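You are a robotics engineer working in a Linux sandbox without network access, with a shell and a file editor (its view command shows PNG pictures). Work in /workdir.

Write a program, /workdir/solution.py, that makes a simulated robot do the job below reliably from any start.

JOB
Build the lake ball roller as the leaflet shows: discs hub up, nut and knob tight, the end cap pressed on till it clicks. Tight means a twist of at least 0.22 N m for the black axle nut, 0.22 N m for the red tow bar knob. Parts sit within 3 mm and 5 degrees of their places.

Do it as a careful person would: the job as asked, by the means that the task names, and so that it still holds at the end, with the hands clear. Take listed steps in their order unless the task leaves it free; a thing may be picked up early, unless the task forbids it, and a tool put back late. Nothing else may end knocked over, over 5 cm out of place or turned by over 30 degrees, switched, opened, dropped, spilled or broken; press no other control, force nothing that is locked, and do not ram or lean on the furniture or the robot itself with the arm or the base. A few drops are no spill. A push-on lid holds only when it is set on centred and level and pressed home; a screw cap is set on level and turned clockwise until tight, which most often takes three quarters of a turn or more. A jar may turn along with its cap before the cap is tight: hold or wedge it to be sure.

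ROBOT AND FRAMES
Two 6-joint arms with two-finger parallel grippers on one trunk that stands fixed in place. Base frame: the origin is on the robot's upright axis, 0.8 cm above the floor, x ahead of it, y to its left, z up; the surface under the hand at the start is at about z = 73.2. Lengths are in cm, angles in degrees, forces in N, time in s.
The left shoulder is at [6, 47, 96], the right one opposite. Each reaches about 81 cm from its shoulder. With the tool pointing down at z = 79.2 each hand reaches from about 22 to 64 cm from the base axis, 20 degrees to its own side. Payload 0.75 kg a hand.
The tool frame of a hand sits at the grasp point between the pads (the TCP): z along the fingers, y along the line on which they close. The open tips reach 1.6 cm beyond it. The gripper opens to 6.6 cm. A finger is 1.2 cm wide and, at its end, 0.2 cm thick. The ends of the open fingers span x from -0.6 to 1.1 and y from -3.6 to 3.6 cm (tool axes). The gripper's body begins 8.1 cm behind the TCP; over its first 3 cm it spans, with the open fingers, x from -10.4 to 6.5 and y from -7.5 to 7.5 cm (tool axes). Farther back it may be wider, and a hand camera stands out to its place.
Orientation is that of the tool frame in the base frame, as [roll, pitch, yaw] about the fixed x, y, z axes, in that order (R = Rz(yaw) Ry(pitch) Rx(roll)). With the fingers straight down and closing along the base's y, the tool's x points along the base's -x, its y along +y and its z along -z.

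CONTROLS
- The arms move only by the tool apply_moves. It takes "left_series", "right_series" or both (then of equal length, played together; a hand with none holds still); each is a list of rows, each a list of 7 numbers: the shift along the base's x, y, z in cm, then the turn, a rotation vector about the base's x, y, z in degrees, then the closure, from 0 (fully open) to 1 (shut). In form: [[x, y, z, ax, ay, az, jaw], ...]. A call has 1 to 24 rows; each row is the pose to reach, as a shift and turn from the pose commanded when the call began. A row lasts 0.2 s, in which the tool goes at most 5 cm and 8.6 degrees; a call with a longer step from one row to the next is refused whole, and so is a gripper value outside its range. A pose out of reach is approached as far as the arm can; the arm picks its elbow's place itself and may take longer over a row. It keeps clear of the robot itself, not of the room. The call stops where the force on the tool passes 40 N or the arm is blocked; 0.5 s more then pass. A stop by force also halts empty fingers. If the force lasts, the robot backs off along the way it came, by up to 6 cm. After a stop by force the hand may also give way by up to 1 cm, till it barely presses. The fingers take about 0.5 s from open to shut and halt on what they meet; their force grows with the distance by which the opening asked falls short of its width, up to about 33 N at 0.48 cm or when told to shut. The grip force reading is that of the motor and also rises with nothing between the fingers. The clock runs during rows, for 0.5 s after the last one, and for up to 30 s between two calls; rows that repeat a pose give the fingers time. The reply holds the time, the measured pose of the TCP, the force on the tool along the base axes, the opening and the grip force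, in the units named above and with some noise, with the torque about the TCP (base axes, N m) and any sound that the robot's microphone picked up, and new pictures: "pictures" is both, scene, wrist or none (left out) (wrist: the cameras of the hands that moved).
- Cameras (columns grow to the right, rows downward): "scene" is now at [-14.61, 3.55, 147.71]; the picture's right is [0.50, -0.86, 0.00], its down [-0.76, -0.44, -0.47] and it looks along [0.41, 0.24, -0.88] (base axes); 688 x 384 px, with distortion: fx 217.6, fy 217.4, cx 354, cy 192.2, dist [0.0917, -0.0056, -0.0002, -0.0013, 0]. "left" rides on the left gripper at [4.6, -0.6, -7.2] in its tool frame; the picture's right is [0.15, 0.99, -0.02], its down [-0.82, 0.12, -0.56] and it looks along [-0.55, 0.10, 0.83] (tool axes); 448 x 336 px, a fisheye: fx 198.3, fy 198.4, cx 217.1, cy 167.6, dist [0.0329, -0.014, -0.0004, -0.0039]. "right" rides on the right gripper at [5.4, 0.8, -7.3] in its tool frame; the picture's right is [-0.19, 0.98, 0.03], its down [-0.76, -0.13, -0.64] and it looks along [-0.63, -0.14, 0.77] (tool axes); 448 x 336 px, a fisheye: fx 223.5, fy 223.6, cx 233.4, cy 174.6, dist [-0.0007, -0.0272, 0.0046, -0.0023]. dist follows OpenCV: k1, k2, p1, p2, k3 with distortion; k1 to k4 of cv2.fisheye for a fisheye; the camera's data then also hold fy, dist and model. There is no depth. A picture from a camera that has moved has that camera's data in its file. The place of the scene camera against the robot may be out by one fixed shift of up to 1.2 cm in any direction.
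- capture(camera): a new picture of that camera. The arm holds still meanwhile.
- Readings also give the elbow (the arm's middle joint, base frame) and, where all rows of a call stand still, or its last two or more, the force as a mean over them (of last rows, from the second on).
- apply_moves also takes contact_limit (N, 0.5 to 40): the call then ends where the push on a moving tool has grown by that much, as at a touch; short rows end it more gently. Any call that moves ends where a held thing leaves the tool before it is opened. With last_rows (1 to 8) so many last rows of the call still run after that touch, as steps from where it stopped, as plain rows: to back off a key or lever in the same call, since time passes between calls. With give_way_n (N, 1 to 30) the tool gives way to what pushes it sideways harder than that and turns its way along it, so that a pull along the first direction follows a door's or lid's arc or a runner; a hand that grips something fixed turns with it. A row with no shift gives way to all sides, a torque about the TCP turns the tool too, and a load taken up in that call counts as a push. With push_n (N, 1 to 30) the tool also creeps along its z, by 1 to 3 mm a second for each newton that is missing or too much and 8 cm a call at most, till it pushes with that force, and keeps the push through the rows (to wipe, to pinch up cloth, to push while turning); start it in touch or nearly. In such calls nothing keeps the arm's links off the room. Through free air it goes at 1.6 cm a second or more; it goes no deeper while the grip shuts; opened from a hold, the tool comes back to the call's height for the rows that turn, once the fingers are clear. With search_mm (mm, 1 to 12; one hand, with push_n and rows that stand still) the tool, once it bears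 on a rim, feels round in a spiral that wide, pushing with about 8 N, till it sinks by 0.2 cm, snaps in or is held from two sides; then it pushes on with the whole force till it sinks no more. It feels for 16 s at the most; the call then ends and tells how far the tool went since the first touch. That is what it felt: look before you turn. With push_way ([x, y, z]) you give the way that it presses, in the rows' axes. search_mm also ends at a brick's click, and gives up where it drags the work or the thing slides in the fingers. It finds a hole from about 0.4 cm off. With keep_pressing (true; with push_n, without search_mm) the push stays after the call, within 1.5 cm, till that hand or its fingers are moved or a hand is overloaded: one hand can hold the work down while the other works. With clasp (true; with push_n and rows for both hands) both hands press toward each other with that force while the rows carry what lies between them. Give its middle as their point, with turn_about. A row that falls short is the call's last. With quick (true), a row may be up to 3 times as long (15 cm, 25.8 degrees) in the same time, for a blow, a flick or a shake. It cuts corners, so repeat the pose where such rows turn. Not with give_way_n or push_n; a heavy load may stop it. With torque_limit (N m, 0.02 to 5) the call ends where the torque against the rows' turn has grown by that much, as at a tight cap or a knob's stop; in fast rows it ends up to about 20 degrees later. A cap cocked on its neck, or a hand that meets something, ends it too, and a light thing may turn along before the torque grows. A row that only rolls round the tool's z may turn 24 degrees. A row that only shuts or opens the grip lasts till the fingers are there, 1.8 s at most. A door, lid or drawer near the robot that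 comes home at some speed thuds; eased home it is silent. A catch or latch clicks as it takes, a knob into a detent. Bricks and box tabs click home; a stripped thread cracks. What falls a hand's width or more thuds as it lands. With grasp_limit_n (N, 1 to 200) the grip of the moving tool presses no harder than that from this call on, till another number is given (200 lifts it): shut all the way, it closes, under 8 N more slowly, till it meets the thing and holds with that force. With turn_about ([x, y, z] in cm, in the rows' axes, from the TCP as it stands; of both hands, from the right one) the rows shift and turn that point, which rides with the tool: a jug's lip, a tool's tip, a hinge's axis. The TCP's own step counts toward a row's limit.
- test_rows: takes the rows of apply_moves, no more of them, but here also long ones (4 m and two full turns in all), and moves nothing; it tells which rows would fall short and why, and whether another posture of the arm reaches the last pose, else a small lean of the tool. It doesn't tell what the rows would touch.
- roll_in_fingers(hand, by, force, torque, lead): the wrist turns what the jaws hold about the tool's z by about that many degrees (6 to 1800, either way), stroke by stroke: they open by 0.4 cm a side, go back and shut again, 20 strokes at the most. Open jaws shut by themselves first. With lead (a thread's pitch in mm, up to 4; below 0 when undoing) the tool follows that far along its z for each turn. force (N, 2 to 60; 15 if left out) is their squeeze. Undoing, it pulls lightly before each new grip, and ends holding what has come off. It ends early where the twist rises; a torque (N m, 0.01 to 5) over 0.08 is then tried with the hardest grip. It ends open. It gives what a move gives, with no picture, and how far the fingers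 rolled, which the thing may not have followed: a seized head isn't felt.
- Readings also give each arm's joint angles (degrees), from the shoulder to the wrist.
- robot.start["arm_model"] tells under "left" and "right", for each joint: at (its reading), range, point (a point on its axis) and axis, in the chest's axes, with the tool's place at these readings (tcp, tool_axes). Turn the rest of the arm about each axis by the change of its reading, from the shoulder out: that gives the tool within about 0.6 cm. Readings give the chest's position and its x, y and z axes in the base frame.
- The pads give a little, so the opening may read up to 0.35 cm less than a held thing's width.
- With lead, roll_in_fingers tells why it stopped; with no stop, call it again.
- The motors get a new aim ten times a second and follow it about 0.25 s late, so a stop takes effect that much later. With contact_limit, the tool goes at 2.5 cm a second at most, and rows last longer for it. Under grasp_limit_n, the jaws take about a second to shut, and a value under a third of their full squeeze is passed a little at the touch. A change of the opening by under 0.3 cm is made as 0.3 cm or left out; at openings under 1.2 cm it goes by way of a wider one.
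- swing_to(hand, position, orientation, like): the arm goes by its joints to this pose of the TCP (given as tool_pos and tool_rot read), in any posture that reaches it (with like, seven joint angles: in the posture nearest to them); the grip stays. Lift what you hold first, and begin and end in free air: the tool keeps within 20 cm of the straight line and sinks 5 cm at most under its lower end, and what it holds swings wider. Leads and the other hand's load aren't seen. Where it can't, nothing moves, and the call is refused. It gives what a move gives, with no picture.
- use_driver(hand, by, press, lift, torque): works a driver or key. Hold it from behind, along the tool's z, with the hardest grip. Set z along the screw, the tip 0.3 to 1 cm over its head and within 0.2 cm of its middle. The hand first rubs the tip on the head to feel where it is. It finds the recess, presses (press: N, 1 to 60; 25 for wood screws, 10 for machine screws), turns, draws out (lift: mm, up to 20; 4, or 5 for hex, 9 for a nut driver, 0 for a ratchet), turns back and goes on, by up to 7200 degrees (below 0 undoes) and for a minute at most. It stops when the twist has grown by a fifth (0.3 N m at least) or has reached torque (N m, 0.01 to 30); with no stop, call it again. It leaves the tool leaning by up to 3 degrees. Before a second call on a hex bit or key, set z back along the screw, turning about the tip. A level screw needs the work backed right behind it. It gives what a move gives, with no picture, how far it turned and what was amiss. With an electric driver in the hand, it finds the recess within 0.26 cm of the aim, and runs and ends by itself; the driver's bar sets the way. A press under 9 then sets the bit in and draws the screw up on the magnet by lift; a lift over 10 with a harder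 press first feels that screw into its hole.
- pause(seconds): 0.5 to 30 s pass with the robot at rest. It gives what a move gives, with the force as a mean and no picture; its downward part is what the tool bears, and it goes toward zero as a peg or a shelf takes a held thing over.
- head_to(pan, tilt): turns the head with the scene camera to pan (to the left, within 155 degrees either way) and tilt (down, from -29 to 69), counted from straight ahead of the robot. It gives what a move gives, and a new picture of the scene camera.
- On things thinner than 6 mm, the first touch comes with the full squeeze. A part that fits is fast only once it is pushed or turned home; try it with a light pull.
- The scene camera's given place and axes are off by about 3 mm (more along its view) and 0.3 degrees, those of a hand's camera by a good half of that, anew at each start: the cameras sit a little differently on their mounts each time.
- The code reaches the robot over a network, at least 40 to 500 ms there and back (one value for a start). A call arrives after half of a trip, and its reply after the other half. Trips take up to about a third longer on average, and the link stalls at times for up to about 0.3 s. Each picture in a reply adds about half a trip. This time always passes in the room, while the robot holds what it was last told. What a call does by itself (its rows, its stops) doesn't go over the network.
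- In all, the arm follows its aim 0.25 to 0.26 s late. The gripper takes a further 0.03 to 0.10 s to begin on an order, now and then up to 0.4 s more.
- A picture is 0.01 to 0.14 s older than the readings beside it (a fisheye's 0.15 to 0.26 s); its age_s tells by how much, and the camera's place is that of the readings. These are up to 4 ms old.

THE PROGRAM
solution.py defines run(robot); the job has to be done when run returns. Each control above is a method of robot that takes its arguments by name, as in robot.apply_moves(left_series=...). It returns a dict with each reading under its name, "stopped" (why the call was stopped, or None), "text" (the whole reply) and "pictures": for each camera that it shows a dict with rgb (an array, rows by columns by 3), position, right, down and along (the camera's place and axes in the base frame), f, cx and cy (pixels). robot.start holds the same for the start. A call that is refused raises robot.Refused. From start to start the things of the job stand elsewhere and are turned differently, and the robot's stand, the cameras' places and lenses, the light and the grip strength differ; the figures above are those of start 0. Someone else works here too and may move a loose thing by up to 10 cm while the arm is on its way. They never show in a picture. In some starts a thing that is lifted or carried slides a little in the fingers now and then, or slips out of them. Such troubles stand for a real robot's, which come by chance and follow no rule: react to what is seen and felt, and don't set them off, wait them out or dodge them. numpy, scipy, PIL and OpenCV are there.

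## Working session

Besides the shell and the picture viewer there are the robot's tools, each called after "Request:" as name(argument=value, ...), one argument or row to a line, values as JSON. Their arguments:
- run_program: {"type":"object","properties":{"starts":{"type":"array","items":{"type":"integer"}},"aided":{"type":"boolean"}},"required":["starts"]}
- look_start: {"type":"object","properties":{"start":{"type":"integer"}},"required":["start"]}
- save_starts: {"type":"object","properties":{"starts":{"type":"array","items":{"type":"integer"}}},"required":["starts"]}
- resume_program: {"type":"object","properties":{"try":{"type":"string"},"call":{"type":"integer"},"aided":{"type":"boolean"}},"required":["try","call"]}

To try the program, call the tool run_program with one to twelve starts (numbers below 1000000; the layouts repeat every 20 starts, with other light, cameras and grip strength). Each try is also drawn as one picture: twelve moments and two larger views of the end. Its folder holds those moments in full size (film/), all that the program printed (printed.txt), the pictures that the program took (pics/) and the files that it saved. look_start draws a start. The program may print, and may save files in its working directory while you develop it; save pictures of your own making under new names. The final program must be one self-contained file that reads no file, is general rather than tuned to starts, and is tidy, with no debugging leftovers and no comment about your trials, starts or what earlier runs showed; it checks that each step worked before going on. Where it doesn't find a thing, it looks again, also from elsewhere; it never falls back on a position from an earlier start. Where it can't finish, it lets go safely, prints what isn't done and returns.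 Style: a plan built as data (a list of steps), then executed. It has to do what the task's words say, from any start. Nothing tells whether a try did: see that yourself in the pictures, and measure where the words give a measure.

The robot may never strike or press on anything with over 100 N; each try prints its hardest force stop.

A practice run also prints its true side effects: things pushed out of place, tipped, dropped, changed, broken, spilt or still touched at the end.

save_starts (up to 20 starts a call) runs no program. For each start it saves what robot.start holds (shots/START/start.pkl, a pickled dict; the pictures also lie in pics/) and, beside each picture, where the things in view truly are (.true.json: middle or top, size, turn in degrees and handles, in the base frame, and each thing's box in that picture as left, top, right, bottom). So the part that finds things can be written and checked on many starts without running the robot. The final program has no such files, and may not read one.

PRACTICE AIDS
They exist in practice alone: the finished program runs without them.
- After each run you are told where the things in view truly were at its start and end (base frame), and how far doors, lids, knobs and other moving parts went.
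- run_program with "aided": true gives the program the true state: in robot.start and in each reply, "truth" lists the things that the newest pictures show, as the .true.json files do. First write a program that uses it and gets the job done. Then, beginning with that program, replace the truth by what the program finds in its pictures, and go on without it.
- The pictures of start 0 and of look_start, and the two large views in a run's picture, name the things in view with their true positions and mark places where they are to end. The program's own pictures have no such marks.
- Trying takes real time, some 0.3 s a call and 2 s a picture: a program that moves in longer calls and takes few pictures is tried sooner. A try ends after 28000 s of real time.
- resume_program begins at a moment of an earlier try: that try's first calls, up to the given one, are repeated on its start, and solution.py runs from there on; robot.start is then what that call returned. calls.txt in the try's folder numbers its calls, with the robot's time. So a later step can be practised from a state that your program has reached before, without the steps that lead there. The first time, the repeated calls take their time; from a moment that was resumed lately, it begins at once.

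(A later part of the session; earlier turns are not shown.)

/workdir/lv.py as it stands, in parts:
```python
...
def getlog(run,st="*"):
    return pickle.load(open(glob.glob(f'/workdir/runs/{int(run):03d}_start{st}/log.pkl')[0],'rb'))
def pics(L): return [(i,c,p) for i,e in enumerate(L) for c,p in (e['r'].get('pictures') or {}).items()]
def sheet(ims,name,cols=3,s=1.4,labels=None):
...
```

```bash
cd /workdir && ls -la && cat kin.py && cat explib.py && cat geo.py && cat lv.py
```

```text
total 45572
drwxr-xr-x  7 agent agent     4096 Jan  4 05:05 .
drwxr-xr-x 22 root  root      4096 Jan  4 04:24 ..
-rw-r--r--  1 agent agent 46588948 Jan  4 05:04 cal.pkl
-rw-r--r--  1 agent agent     4440 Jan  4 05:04 calib0.py
-rw-r--r--  1 agent agent     1817 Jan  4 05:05 calib1.py
-rw-r--r--  1 agent agent     1480 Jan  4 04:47 explib.py
-rw-r--r--  1 agent agent     1425 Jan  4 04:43 geo.py
-rw-r--r--  1 agent agent     1748 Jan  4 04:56 kin.py
-rw-r--r--  1 agent agent      908 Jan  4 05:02 lv.py
-rw-r--r--  1 agent agent      785 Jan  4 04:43 mont.py
drwxr-xr-x  2 agent agent     4096 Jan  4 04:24 pics
-rw-r--r--  1 agent agent     2050 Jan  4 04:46 pnp.py
drwxr-xr-x 11 agent agent     4096 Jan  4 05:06 runs
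drwxr-xr-x 22 agent agent     4096 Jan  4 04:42 shots
-rw-r--r--  1 agent agent     3900 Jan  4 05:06 solution.py
drwxr-xr-x  3 agent agent     4096 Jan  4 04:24 start0
drwxr-xr-x  2 agent agent     4096 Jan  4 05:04 view
import numpy as np
from scipy.spatial.transform import Rotation as Rot
J=[0,1,3,4,5,6]
def rz(a): c,s=np.cos(a),np.sin(a); return np.array([[c,-s,0],[s,c,0],[0,0,1.]])
def ry(a): c,s=np.cos(a),np.sin(a); return np.array([[c,0,s],[0,1.,0],[-s,0,c]])
class Arm:
    def __init__(s,h,L=(30.594,30.0,20.0,11.2)):
        s.sg=-1 if h=='left' else 1; s.sh=np.array([6,-47*s.sg,96.]); s.L=L
    def frames(s,q):
        a=np.radians(q); g=s.sg
        R1=rz(g*a[0]); R2=R1@ry(a[1]); R3=R1@ry(a[1]+a[2]); R4=R3@rz(g*a[3]); R5=R4@ry(a[4]); R6=R5@rz(g*a[5])
        e=s.sh+R2@ry(np.radians(s.L[3]))[:,2]*s.L[0]; w=e+R3[:,2]*s.L[1]; p=w+R6[:,2]*s.L[2]
        return e,w,p,R6,np.array([g*R1[:,2],R1[:,1],R1[:,1],g*R3[:,2],R4[:,1],g*R6[:,2]])
    def fk(s,q): return s.frames(q)[2:4]
    def jac(s,q):
        e,w,p,R,A=s.frames(q); P=np.array([s.sh,s.sh,e,w,w,w])
        return np.vstack([np.cross(A,p-P).T*np.pi/180,A.T])
    def ik(s,p,R):
        w=p-R[:,2]*s.L[2]-s.sh; az=np.arctan2(w[1],w[0]); d=np.linalg.norm(w); a,b=s.L[:2]
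        c=(d*d-a*a-b*b)/(2*a*b)
        if abs(c)>1: return None
        el=np.arccos(c); up=np.arctan2(np.hypot(w[0],w[1]),w[2])-np.arctan2(b*np.sin(el),a+b*np.cos(el))
        M=(rz(az)@ry(up+el)).T@R
        o=np.radians(s.L[3])
        return np.degrees([s.sg*az,up-o,el+o,s.sg*np.arctan2(M[1,2],M[0,2]),np.arccos(np.clip(M[2,2],-1,1)),s.sg*np.arctan2(M[2,1],-M[2,0])])
def grip(az,tilt):
    "fingers lean by tilt toward azimuth az, camera on the upper side"
    return rz(np.radians(az))@ry(np.radians(180-tilt))@rz(np.pi)
def rpy(R): return Rot.from_matrix(R).as_euler('xyz',degrees=True)
def Rm(e): return Rot.from_euler('xyz',e,degrees=True).as_matrix()
def rv(R): return Rot.from_matrix(R).as_rotvec(degrees=True)
import numpy as np, pickle, time
from scipy.spatial.transform import Rotation as Rot
LOG=[]
def Rof(r,h): return Rot.from_euler('xyz',r[h+'_tool_rot'],degrees=True)
def down(yaw=0,tilt=0):
    return Rot.from_euler('z',yaw,degrees=True)*Rot.from_euler('y',-tilt,degrees=True)*Rot.from_euler('xyz',[180,0,180],degrees=True)
class B:
    def __init__(s,robot):
        s.robot=robot; s.r=robot.start
        s.p={h:np.array(s.r[h+'_tool_pos']) for h in('left','right')}; s.R={h:Rof(s.r,h) for h in('left','right')}
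        s.jaw={'left':0,'right':0}
        s.tag=''
        LOG.append(dict(name='start',k={},r=s.r,cmd=s.cmd(),tag=''))
    def cmd(s): return {h:(s.p[h].copy(),s.R[h].as_matrix()) for h in s.p}
    def call(s,name,**k):
        r=getattr(s.robot,name)(**k); LOG.append(dict(name=name,k=k,r=r,cmd=s.cmd(),tag=s.tag))
        if 'left_tool_pos' in r: s.r=r
        return r
    def go(s,h,p=None,R=None,jaw=None,hold=0,step=3.5,**k):
        p=s.p[h] if p is None else np.array(p,float); R=s.R[h] if R is None else R
        if jaw is not None: s.jaw[h]=jaw
        d=p-s.p[h]; w=(R*s.R[h].inv()).as_rotvec(degrees=True)
        n=int(max(1,np.ceil(np.linalg.norm(d)/step),np.ceil(np.linalg.norm(w)/8)))
        rows=[[*(d*(i+1)/n),*(w*(i+1)/n),s.jaw[h]] for i in range(n)]
        rows+=[rows[-1]]*hold
        s.p[h]=p; s.R[h]=R
        return s.call('apply_moves',**{h+'_series':np.array(rows).tolist()},**k)
    def save(s): pickle.dump(LOG,open('log.pkl','wb'))
import numpy as np, cv2, pickle, json
def load(s): return pickle.load(open(f'/workdir/shots/{s}/start.pkl','rb'))
def axes(p): return np.array([p['right'],p['down'],p['along']],float)
def Kmat(p): return np.array([[p['f'],0,p['cx']],[0,p['fy'],p['cy']],[0,0,1.]])
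def rays(p,uv):
    uv=np.asarray(uv,float).reshape(-1,1,2)
    if p['model']=='fisheye': n=cv2.fisheye.undistortPoints(uv,Kmat(p),np.array(p['dist'],float))
    else: n=cv2.undistortPointsIter(uv,Kmat(p),np.array(p['dist'],float),None,None,(3,50,1e-9))
    d=np.c_[n.reshape(-1,2),np.ones(len(uv))]@axes(p)
    return d/np.linalg.norm(d,axis=1,keepdims=True)
def onz(p,uv,z):
    d=rays(p,uv); o=np.array(p['position'])
    return o+d*((z-o[2])/d[:,2:3])
def proj(p,X):
    c=(np.asarray(X,float).reshape(-1,3)-np.array(p['position']))@axes(p).T
    k=p['dist']
    if p['model']=='fisheye':
        r=np.hypot(c[:,0],c[:,1])+1e-12; t=np.arctan2(r,c[:,2]); t2=t*t
        s=t*(1+t2*(k[0]+t2*(k[1]+t2*(k[2]+t2*k[3]))))/r
        x,y=c[:,0]*s,c[:,1]*s
    else:
        a,b=c[:,0]/c[:,2],c[:,1]/c[:,2]; r2=a*a+b*b; g=1+r2*(k[0]+r2*(k[1]+r2*k[4]))
        x=a*g+2*k[2]*a*b+k[3]*(r2+2*a*a); y=b*g+k[2]*(r2+2*b*b)+2*k[3]*a*b
    return np.c_[p['f']*x+p['cx'],p['fy']*y+p['cy']]
def tri(obs):
    A=np.zeros((3,3));b=np.zeros(3)
    for p,uv in obs:
        d=rays(p,uv)[0];M=np.eye(3)-np.outer(d,d);A+=M;b+=M@np.array(p['position'])
    return np.linalg.solve(A,b)
import pickle,glob,cv2,numpy as np,sys
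def getlog(run,st="*"):
    return pickle.load(open(glob.glob(f'/workdir/runs/{int(run):03d}_start{st}/log.pkl')[0],'rb'))
def pics(L): return [(i,c,p) for i,e in enumerate(L) for c,p in (e['r'].get('pictures') or {}).items()]
def sheet(ims,name,cols=3,s=1.4,labels=None):
    H=max(i.shape[0] for i in ims);W=max(i.shape[1] for i in ims);o=[]
    for k,i in enumerate(ims):
        z=np.zeros((H,W,3),np.uint8); z[:i.shape[0],:i.shape[1]]=i
        z=cv2.resize(z,None,fx=s,fy=s,interpolation=cv2.INTER_CUBIC)
        if labels is not None: cv2.putText(z,str(labels[k]),(4,16),0,0.55,(255,0,255),2)
        o.append(z)
    while len(o)%cols: o.append(o[0]*0)
    cv2.imwrite(f'/workdir/view/{name}.png',np.vstack([np.hstack(o[i:i+cols]) for i in range(0,len(o),cols)])[:,:,::-1])
def reading(L,i):
    while 'left_tool_pos' not in L[i]['r']: i-=1
    return L[i]['r']
```

View /workdir/start0/pics/000_scene.png

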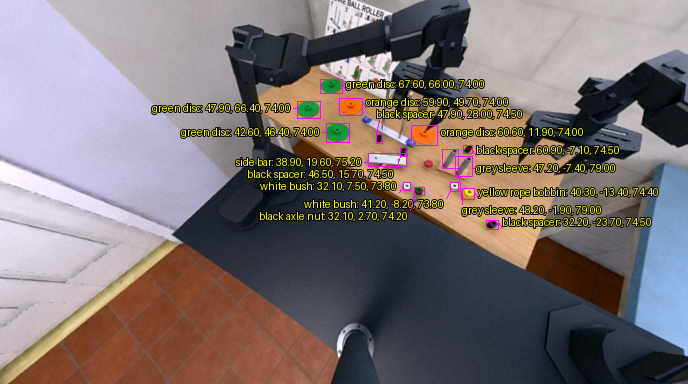

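```bash
cd /workdir && ls view runs runs/004_start0 | head -80; cat calib0.py calib1.py pnp.py; cat shots/0/pics/000_scene.true.json | head -c 1500
```

```text
runs:
002_start1
003_start0
004_start0
005_start0
006_start0
006_start13
006_start18
006_start2
007_start0

runs/004_start0:
calls.txt
film
film.png
log.pkl
pics
printed.txt
solution.py

view:
b.png
m0.png
m1.png
from lv import *; from geo import *; from kin import *
import pnp
from scipy.optimize import least_squares
from scipy.ndimage import map_coordinates
def ring(c,r,z,n,cam=None):
    a=np.arange(n)*2*np.pi/n; N=np.c_[np.cos(a),np.sin(a),0*a]; X=np.array([c[0],c[1],z])+r*N
    if cam is not None: k=((cam-X)*N).sum(1)>0; X,N=X[k],N[k]
    return X,N
def model(t,cam):
    c=t['centre']; z0,z1=t['foot_top_z']; n=t['name']
    if 'disc' in n: return [ring(c,5.5,z0+.2,40),ring(c,.62,z1,8)]
    if 'bush' in n: return [ring(c,1.4,z1,16),ring(c,.62,z1,8)]
    if 'spacer' in n:
        X,N=ring(c,1.2,z1,16); k=((cam-X)*N).sum(1)<0
        return [(X[k],N[k]),ring(c,1.2,z0,16,cam)]
    if 'bobbin' in n: return [ring(c,1.7,z1,16),ring(c,.62,z1,8)]
    if 'sleeve' in n: return [ring(c,.68,z1,12)]
    return []
def measure(img,p,X,N,span):
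    u=proj(p,X); T=np.cross([0,0,1],N); t=proj(p,X+.01*T)-u; t/=np.linalg.norm(t,axis=1,keepdims=True)+1e-12
    n=np.c_[t[:,1],-t[:,0]]; s=np.arange(-span-.5,span+.51,.25)
    S=(u[:,None]+s[None,:,None]*n[:,None]).astype('f4')
    v=np.stack([map_coordinates(img[...,k],[S[...,1],S[...,0]],order=1) for k in range(3)],-1)
    g=np.linalg.norm(v[:,4:]-v[:,:-4],axis=2); s=s[2:-2]
    k=np.clip(g.argmax(1),1,len(s)-2); i=np.arange(len(k)); a,b,c=g[i,k-1],g[i,k],g[i,k+1]
    off=s[k]+.25*np.clip((a-c)/(2*(a-2*b+c)-1e-9),-1,1)
    ok=(b>6)&(b>=a)&(b>=c)&(S[...,0].min(1)>1)&(S[...,0].max(1)<446)&(S[...,1].min(1)>1)&(S[...,1].max(1)<334)&(v.max(2).max(1)>50)
    return u+off[:,None]*n,n,ok
def fitpose(p,things):
    T=[t for t in things if t['name']!='side bar' and 'sleeve' not in t['name']]
    if len(T)<5: return None
    C=np.array([t['centre'] for t in T])
    c=np.log(p['rgb'].astype('f4')+12); F=np.dstack([c[...,0]-c[...,1],c[...,2]-c[...,1],c@np.array([.3,.6,.1],'f4')])
    w=(F[...,1]<-.1)&(F[...,0]>0)&(F[...,0]<.4)&(F[...,2]>4.5); G=F-np.median(F[w],0); A_,B_,L_=G.transpose(2,0,1)
    m={'green':A_<-.5,'orange':(A_>.2)&(L_>-.6),'black':(L_<-.7),'white':(B_>.12)&(L_>0),'yellow':(B_<-.15)&(abs(A_)<.15)&(L_>0)}
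    D={}
    for k,v in m.items():
        n,lab,st,ce=cv2.connectedComponentsWithStats(v.astype('u1')); z=np.ones(v.shape,'u1')
        for j in range(1,n):
            if (150 if k in('green','orange') else 15)<st[j,4]<(2500 if k not in('green','orange') else 20000): z[int(ce[j,1]),int(ce[j,0])]=0
        D[k]=cv2.distanceTransform(z,cv2.DIST_L2,3)
    def cost(x,cap):
        u=proj(pnp.moved(p,x),C); o=[]
        for t,(a,b) in zip(T,u): o.append(min(D[t['name'].split()[0]][int(b),int(a)],cap) if 0<=a<448 and 0<=b<336 else cap)
        return np.array(o)
    g=np.arange(-7,7.1,1.75); X=[np.r_[0,0,0,a,b,c] for a in g for b in g for c in g]
    x=min(X,key=lambda x:cost(x,10).sum())
    rng=np.random.default_rng(0); best=cost(x,6).sum()
    for it in range(700):
        y=x+rng.normal(size=6)*[.2,.2,.2,.5,.5,.5]*rng.random(); cy=cost(y,6).sum()+(y[:3]**2).sum()
        if cy<best or it==0: x,best=y,cy
    things=[t for t,c in zip(T,cost(x,6)) if c<5]
    if len(things)<5: return None
    img=cv2.GaussianBlur(p['rgb'].astype('f4'),(0,0),.6)
    M=[m for t in things for m in model(t,p['position'])]
    X=np.vstack([m[0] for m in M]);N=np.vstack([m[1] for m in M])
    for span in (3,2,1.5):
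        u,n,ok=measure(img,pnp.moved(p,x),X,N,span)
        s=least_squares(lambda x:((proj(pnp.moved(p,x),X[ok])-u[ok])*n[ok]).sum(1),x,loss='cauchy',f_scale=.4); x=s.x
    cov=np.linalg.inv(s.jac.T@s.jac)*.35**2
    return x,np.sqrt(np.diag(cov)),np.median(abs(s.fun)),ok.sum()
if __name__=='__main__':
    np.set_printoptions(precision=2,suppress=True,linewidth=220)
    out={}
    for s in (0,2,13,18):
        L=getlog(6,s)
        for i,c,p in pics(L):
            if c=='scene' or L[i]['tag'] not in('high','low'): continue
            r=L[i]['r']; tr=r['truth']
            import glob
            things=tr['things'] if isinstance(tr,dict) else tr
            f=fitpose(p,things)
            if f is None: continue
            out.setdefault((s,c),[]).append((i,p,r,f,L[i]['cmd'][c]))
    pickle.dump(out,open('cal.pkl','wb'))
    for k in list(out)[:2]:
        for i,p,r,f,_ in out[k]:
            x=f[0]; tcp=np.array(r[k[1]+'_tool_pos']); e=p['position']+x[:3]+Rot.from_rotvec(x[3:],degrees=True).apply(tcp-p['position'])-tcp
            print(k,i,np.array(r[k[1]+'_joint angles'])[J].round(0),'dtcp',e,'rot',x[3:],'sd',f[1][[0,3]],round(f[2],2),f[3])
import pickle,numpy as np,pnp
from kin import *
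from geo import axes
from scipy.optimize import least_squares
np.set_printoptions(precision=2,suppress=True,linewidth=220)
D=pickle.load(open('cal.pkl','rb'))
def grav(A,q):
    e,w,p,R,ax=A.frames(q); P=np.array([A.sh,A.sh,e,w,w,w]); t=np.zeros(6)
    for m,c,n in((.8,(A.sh+e)/2,2),(.8,(e+w)/2,3),(.9,w+R[:,2]*7-R[:,0]*.8,6)):
        t[:n]+=(np.cross(c-P[:n],[0,0,-m*9.81/100])*ax[:n]).sum(1)
    return t
for key,rows in D.items():
    if key[1]=='right': continue
    A=Arm(key[1]); S=[]
    for i,p,r,f,cmd in rows:
        q=np.array(r[key[1]+'_joint angles'])[J]; t=np.array(r[key[1]+'_tool_pos']); R=Rm(r[key[1]+'_tool_rot']); x=f[0]
        Q=Rot.from_rotvec(x[3:],degrees=True); dt=p['position']+x[:3]+Q.apply(t-p['position'])-t
        qc=A.ik(*cmd)
        S.append((q,R,np.r_[dt,x[3:]],f[1],A.jac(q),grav(A,q),np.clip((qc-q)/.2,-1,1),t))
    def basis(s,mode):
        q,R,y,sd,Jm,g,sg,t=s; B=[]
        if 'o' in mode: B.append(Jm)
        if 'g' in mode: B.append((Jm*g)[:,1:5])
        if 'b' in mode: B.append(Jm*sg)
        if 't' in mode: B.append(np.vstack([R,0*R]))
        if 'r' in mode: B.append(np.vstack([0*R,R]))
        if 'T' in mode: B.append(np.eye(6)[:,:3])
        if 'R' in mode: B.append(np.eye(6)[:,3:])
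        if 'O' in mode: B.append(np.vstack([0*Jm[:3],Jm[3:]]))
        return np.hstack(B)
    for mode in('o','ot','otr','ogt','ogtr','ogtrT','ogtrb','ogtrTb','ogtrTR','tTRr'):
        B=np.vstack([basis(s,mode) for s in S]); y=np.hstack([s[2] for s in S]); w=1/np.hstack([s[3]+.03 for s in S])
        x=least_squares(lambda x:np.r_[(B@x-y)*w,x*.2],np.zeros(B.shape[1]),loss='soft_l1').x
        res=(B@x-y).reshape(-1,6)
        print(key,mode,len(S),np.median(abs(res),0)*1.5, x if mode in('ogtr','ogtrTb','ogtrT') else '')
from geo import *
from scipy.optimize import least_squares
from scipy.spatial.transform import Rotation as Rot
A=np.linspace(0,2*np.pi,48,endpoint=False)
def pts(t):
    c=np.array(t['centre']); r=t['size'][0]/2; z0,z1=t['foot_top_z']
    if 'disc' in t['name']: return np.vstack([np.c_[c[0]+r*np.cos(A),c[1]+r*np.sin(A),A*0+z] for z in (z0,z0+0.4)])
    return np.vstack([np.c_[c[0]+r*np.cos(A),c[1]+r*np.sin(A),A*0+z] for z in (z0,z1)])
def moved(p,x):
    q=dict(p); R=Rot.from_rotvec(x[3:],degrees=True)
    q['position']=np.array(p['position'])+x[:3]
    for k in ('right','down','along'): q[k]=R.apply(p[k])
    return q
def fit(p,things):
    H,W=p['rgb'].shape[:2]
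    T=[t for t in things if 'box' in t and t['name'] not in('side bar','black axle nut') and t['box'][0]>0 and t['box'][1]>0 and t['box'][2]<W-1 and t['box'][3]<H-1 and not t['tilt']]
    if len(T)<4: return None
    P=[pts(t) for t in T]; B=np.array([t['box'] for t in T],float)
    def res(x):
        q=moved(p,x); o=[]
        for X in P:
            u=proj(q,X); o.append([*u.min(0),*u.max(0)])
        return (np.array(o)-B+np.array([0,0,.0,.0])).ravel()
    s=least_squares(res,np.zeros(6)); s=least_squares(res,s.x,loss='soft_l1',f_scale=0.7)
    return s.x,s.fun.reshape(-1,4),len(T)
if __name__=='__main__':
    np.set_printoptions(precision=2,suppress=True,linewidth=200)
    for c in ['left','right','scene']:
      for s in range(20):
        d=load(s); p=d['pictures'][c]
        f=fit(p,json.load(open(f'shots/{s}/pics/000_{c}.true.json'))['things'])
        if f is None: continue
        x,r,n=f
        if c!='scene':
            tcp=np.array(d[c+'_tool_pos']); e=np.array(p['position'])+x[:3]+Rot.from_rotvec(x[3:],degrees=True).apply(tcp-p['position'])-tcp
            Rt=Rot.from_euler('xyz',d[c+'_tool_rot'],degrees=True).inv()
            print(c,s,n,'dcam',x[:3],'rot',x[3:],'dtcp',e,'res',r.mean(0),round(r.std(),2),'f',p['f'],'mount',Rt.apply(p['position']-tcp),Rt.apply(p['along']))
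        else: print(c,s,n,x,p['f'],p['position'],round(r.std(),2))
{"time_s": 0.0, "things": [{"name": "white bush", "centre": [32.1, 7.5, 73.8], "size": [2.8, 2.8, 1.2], "yaw": -108.0, "tilt": 0, "foot_top_z": [73.2, 74.4], "box": [403, 182, 410, 190]}, {"name": "orange disc", "centre": [60.6, 11.9, 74.0], "size": [11.0, 11.0, 1.7], "yaw": -178.0, "tilt": 0, "foot_top_z": [73.2, 74.9], "box": [411, 125, 437, 145]}, {"name": "black spacer", "centre": [46.5, 15.7, 74.5], "size": [2.4, 2.4, 2.6], "yaw": 45.0, "tilt": 0, "foot_top_z": [73.2, 75.8], "box": [400, 147, 407, 156]}, {"name": "green disc", "centre": [42.6, 46.4, 74.0], "size": [11.0, 11.0, 1.7], "yaw": 113.0, "tilt": 0, "foot_top_z": [73.2, 74.9], "box": [326, 123, 349, 142]}, {"name": "black spacer", "centre": [32.2, -23.7, 74.5], "size": [2.4, 2.4, 2.6], "yaw": -16.0, "tilt": 0, "foot_top_z": [73.2, 75.8], "box": [486, 220, 498, 229]}, {"name": "green disc", "centre": [67.6, 66.0, 74.0], "size": [11.0, 11.0, 1.7], "yaw": -74.0, "tilt": 0, "foot_top_z": [73.2, 74.9], "box": [320, 79, 342, 93]}, {"name": "black spacer", "centre": [47.9, 28.0, 74.5], "size": [2.4, 2.4, 2.6], "yaw": -131.0, "tilt": 0, "foot_top_z": [73.2, 75.8], "box": [376, 134, 382, 143]}, {"name": "green disc", "centre": [47.9, 66.4, 74.0], "size": [11.0, 11.0, 1.7], "yaw": 120.0, "tilt": 0, "foot_top_z": [73.2, 74.9], "box": [297, 101, 320, 118]}, {"name": "black spacer", "centre": [60.9, -7.1, 74.5], "size": [2.4, 2.4, 2.6], "yaw": 88.0, "tilt": 0, "foot_top_z": [73.2, 75.8], "box": [463, 145, 472, 153]}, {"name":
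```

```bash
cd /workdir && rm -f view/a.png && python3 -c "
from lv import *
L=getlog(4)
P=pics(L)
print([(i,c) for i,c,p in P])
"
```

```text
[(0, 'scene'), (0, 'right'), (0, 'left'), (107, 'left'), (108, 'left'), (109, 'left'), (110, 'left'), (112, 'left'), (115, 'left'), (118, 'left'), (122, 'left'), (123, 'left'), (126, 'right'), (129, 'right'), (132, 'right'), (135, 'scene'), (135, 'right')]
```

```bash
cd /workdir && rm -f view/a.png view/c.png && python3 -c "
from lv import *
L=getlog(4)
P=[x for x in pics(L) if x[0]>0 and x[1]!='scene']
sheet([p['rgb'] for i,c,p in P][:12],'a',cols=4,s=1.1,labels=[i for i,c,p in P])
L=getlog(5)
P=[x for x in pics(L) if x[0]>0 and x[1]!='scene']
sheet([p['rgb'] for i,c,p in P][:12],'c',cols=4,s=1.1,labels=[i for i,c,p in P])
L=getlog(3)
print([(i,c) for i,c,p in pics(L)])
"
```

```text
Traceback (most recent call last):
  File "<string>", line 10, in <module>
    print([(i,c) for i,c,p in pics(L)])
                              ~~~~^^^
  File "/workdir/lv.py", line 4, in pics
    def pics(L): return [(i,c,p) for i,e in enumerate(L) for c,p in (e['r'].get('pictures') or {}).items()]
                                                                     ~^^^^^
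TypeError: tuple indices must be integers or slices, not str
```

View /workdir/view/a.png

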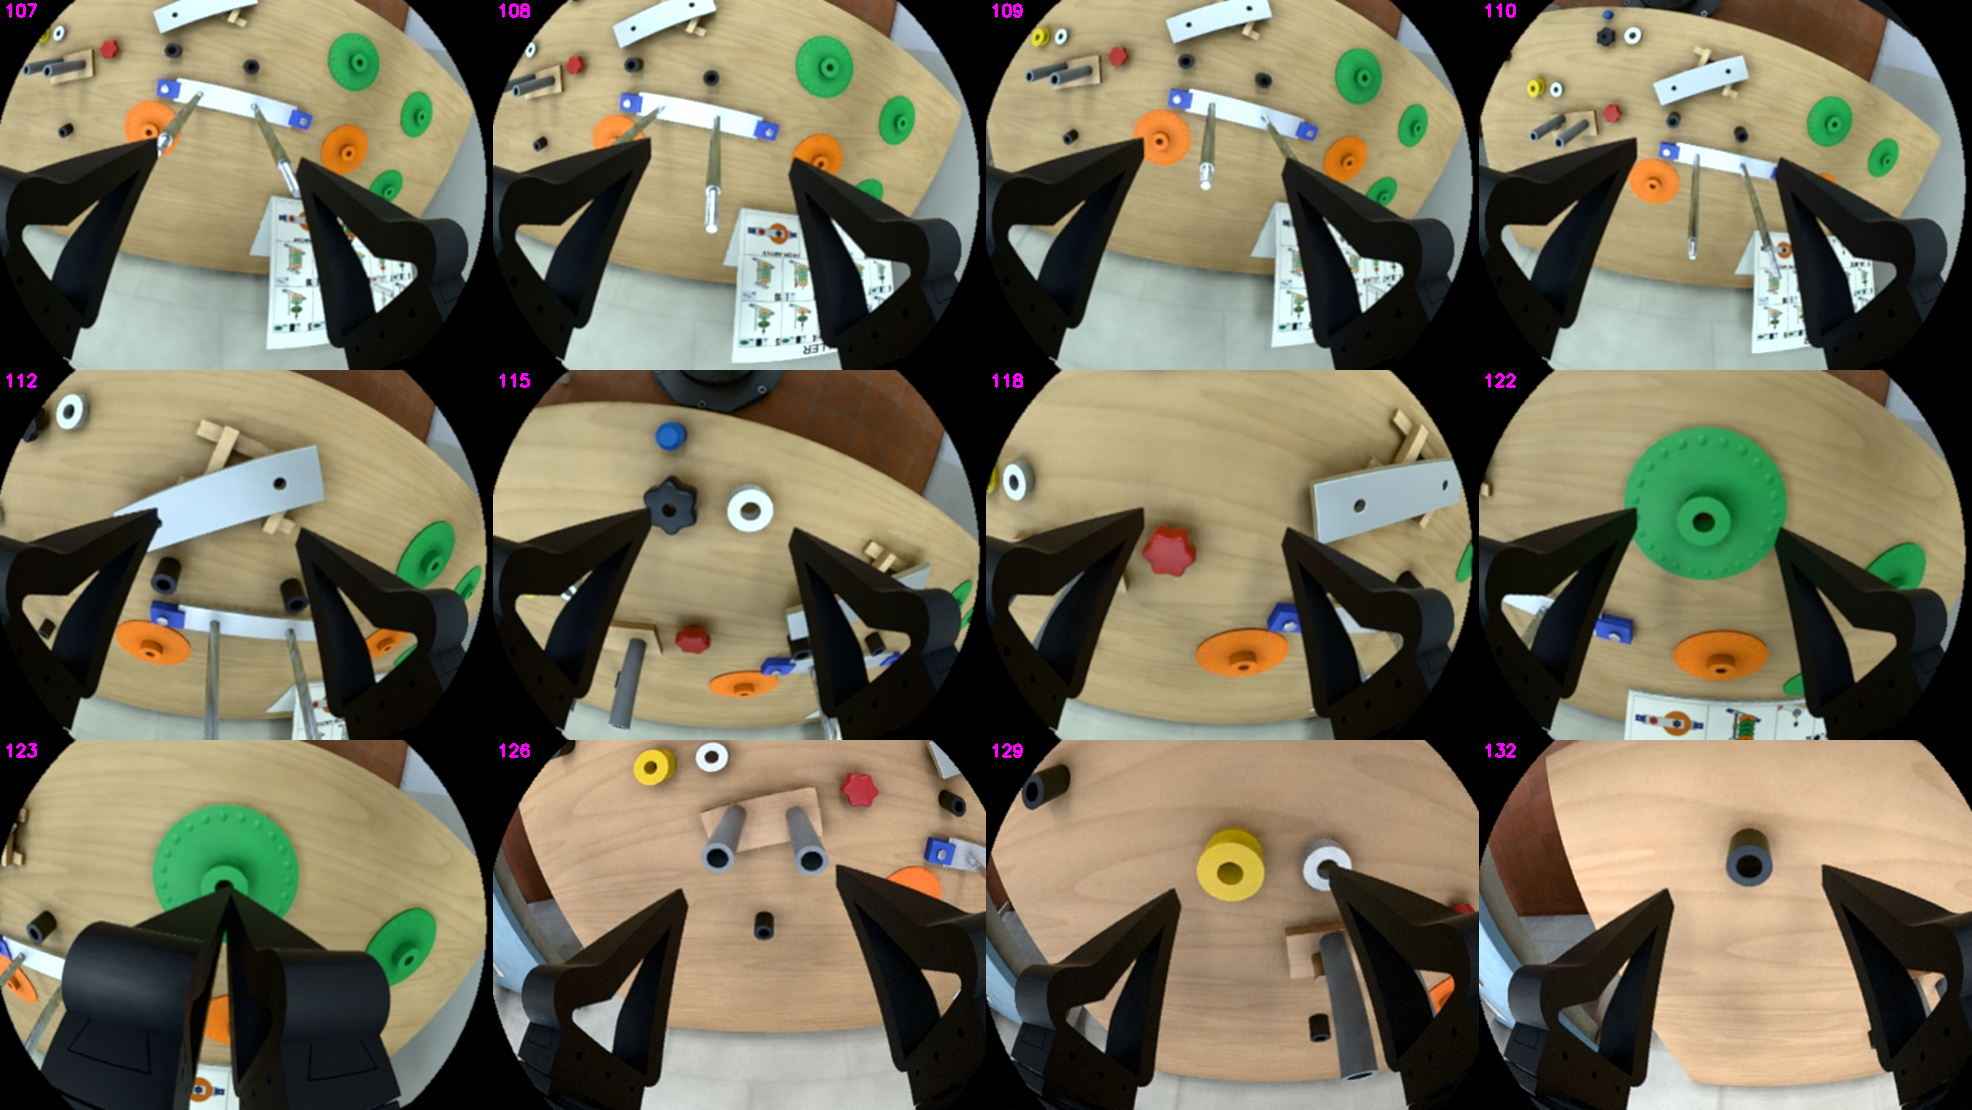

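View /workdir/view/c.png

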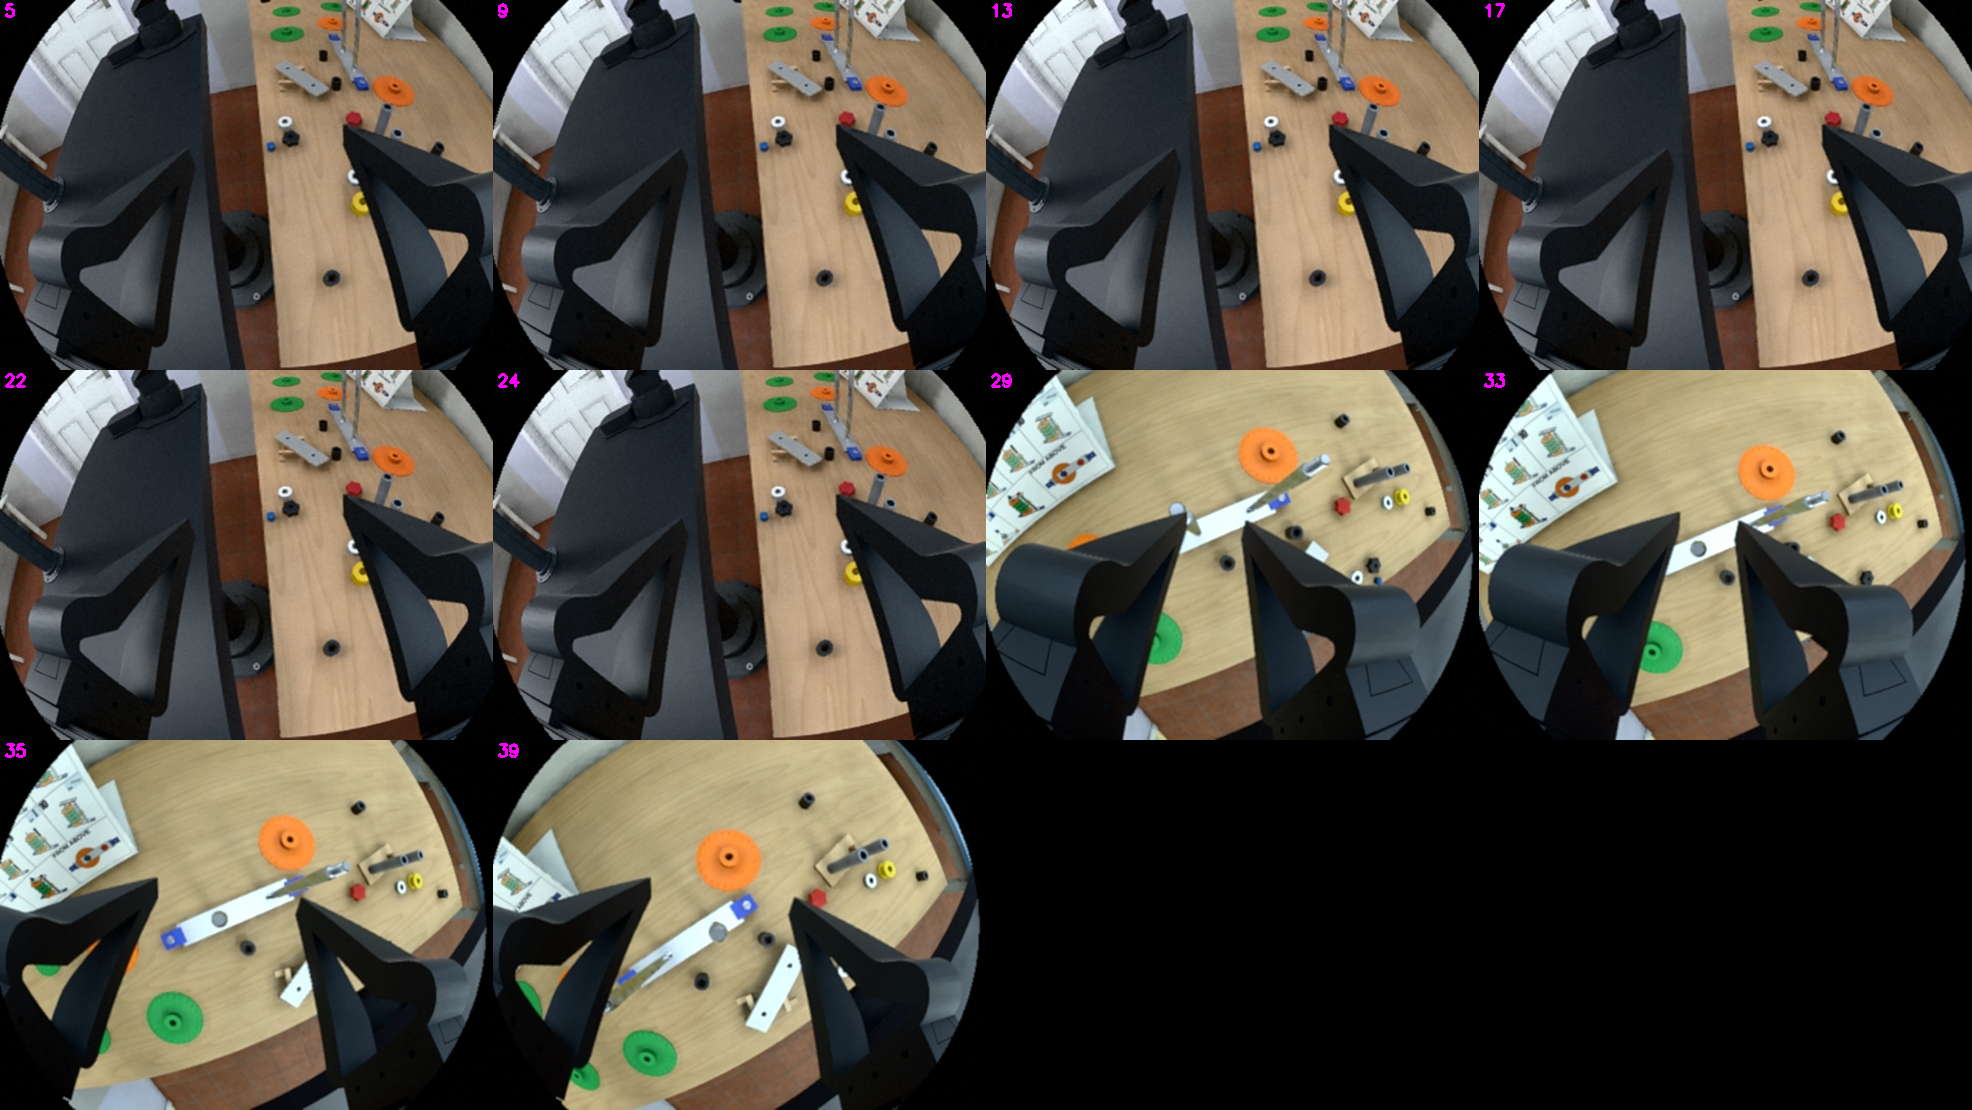

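```bash
cd /workdir && ls runs/003_start0/pics runs/003_start0; cat runs/003_start0/calls.txt | cut -c1-150 | head -40
```

```text
runs/003_start0:
calls.txt
film
film.png
log.pkl
pics
printed.txt
solution.py

runs/003_start0/pics:
000_left.json
000_left.png
000_right.json
000_right.png
000_scene.json
000_scene.png
002_left.json
002_left.png
005_left.json
005_left.png
007_left.json
007_left.png
010_left.json
010_left.png
012_left.json
012_left.png
014_left.json
014_left.png
017_left.json
017_left.png
1 2.6 s apply_moves
2 5.2 s apply_moves
3 7.3 s apply_moves
4 7.6 s capture
5 9.0 s apply_moves
6 9.2 s capture
7 10.9 s apply_moves
8 11.1 s capture
9 12.6 s apply_moves
10 12.8 s capture
11 14.2 s apply_moves
12 14.5 s capture
13 15.9 s apply_moves
14 16.1 s capture
15 18.8 s apply_moves
```

```bash
cd /workdir && rm -f view/a.png && python3 -c "
from lv import *
import glob
F=sorted(glob.glob('runs/003_start0/pics/0*_left.png'))[1:]
ims=[cv2.imread(f)[::-1,::-1,::-1] for f in F]
sheet(ims[1:7],'a',cols=3,s=1.4,labels=F[1:7])
"
```

```text
(no output)
```

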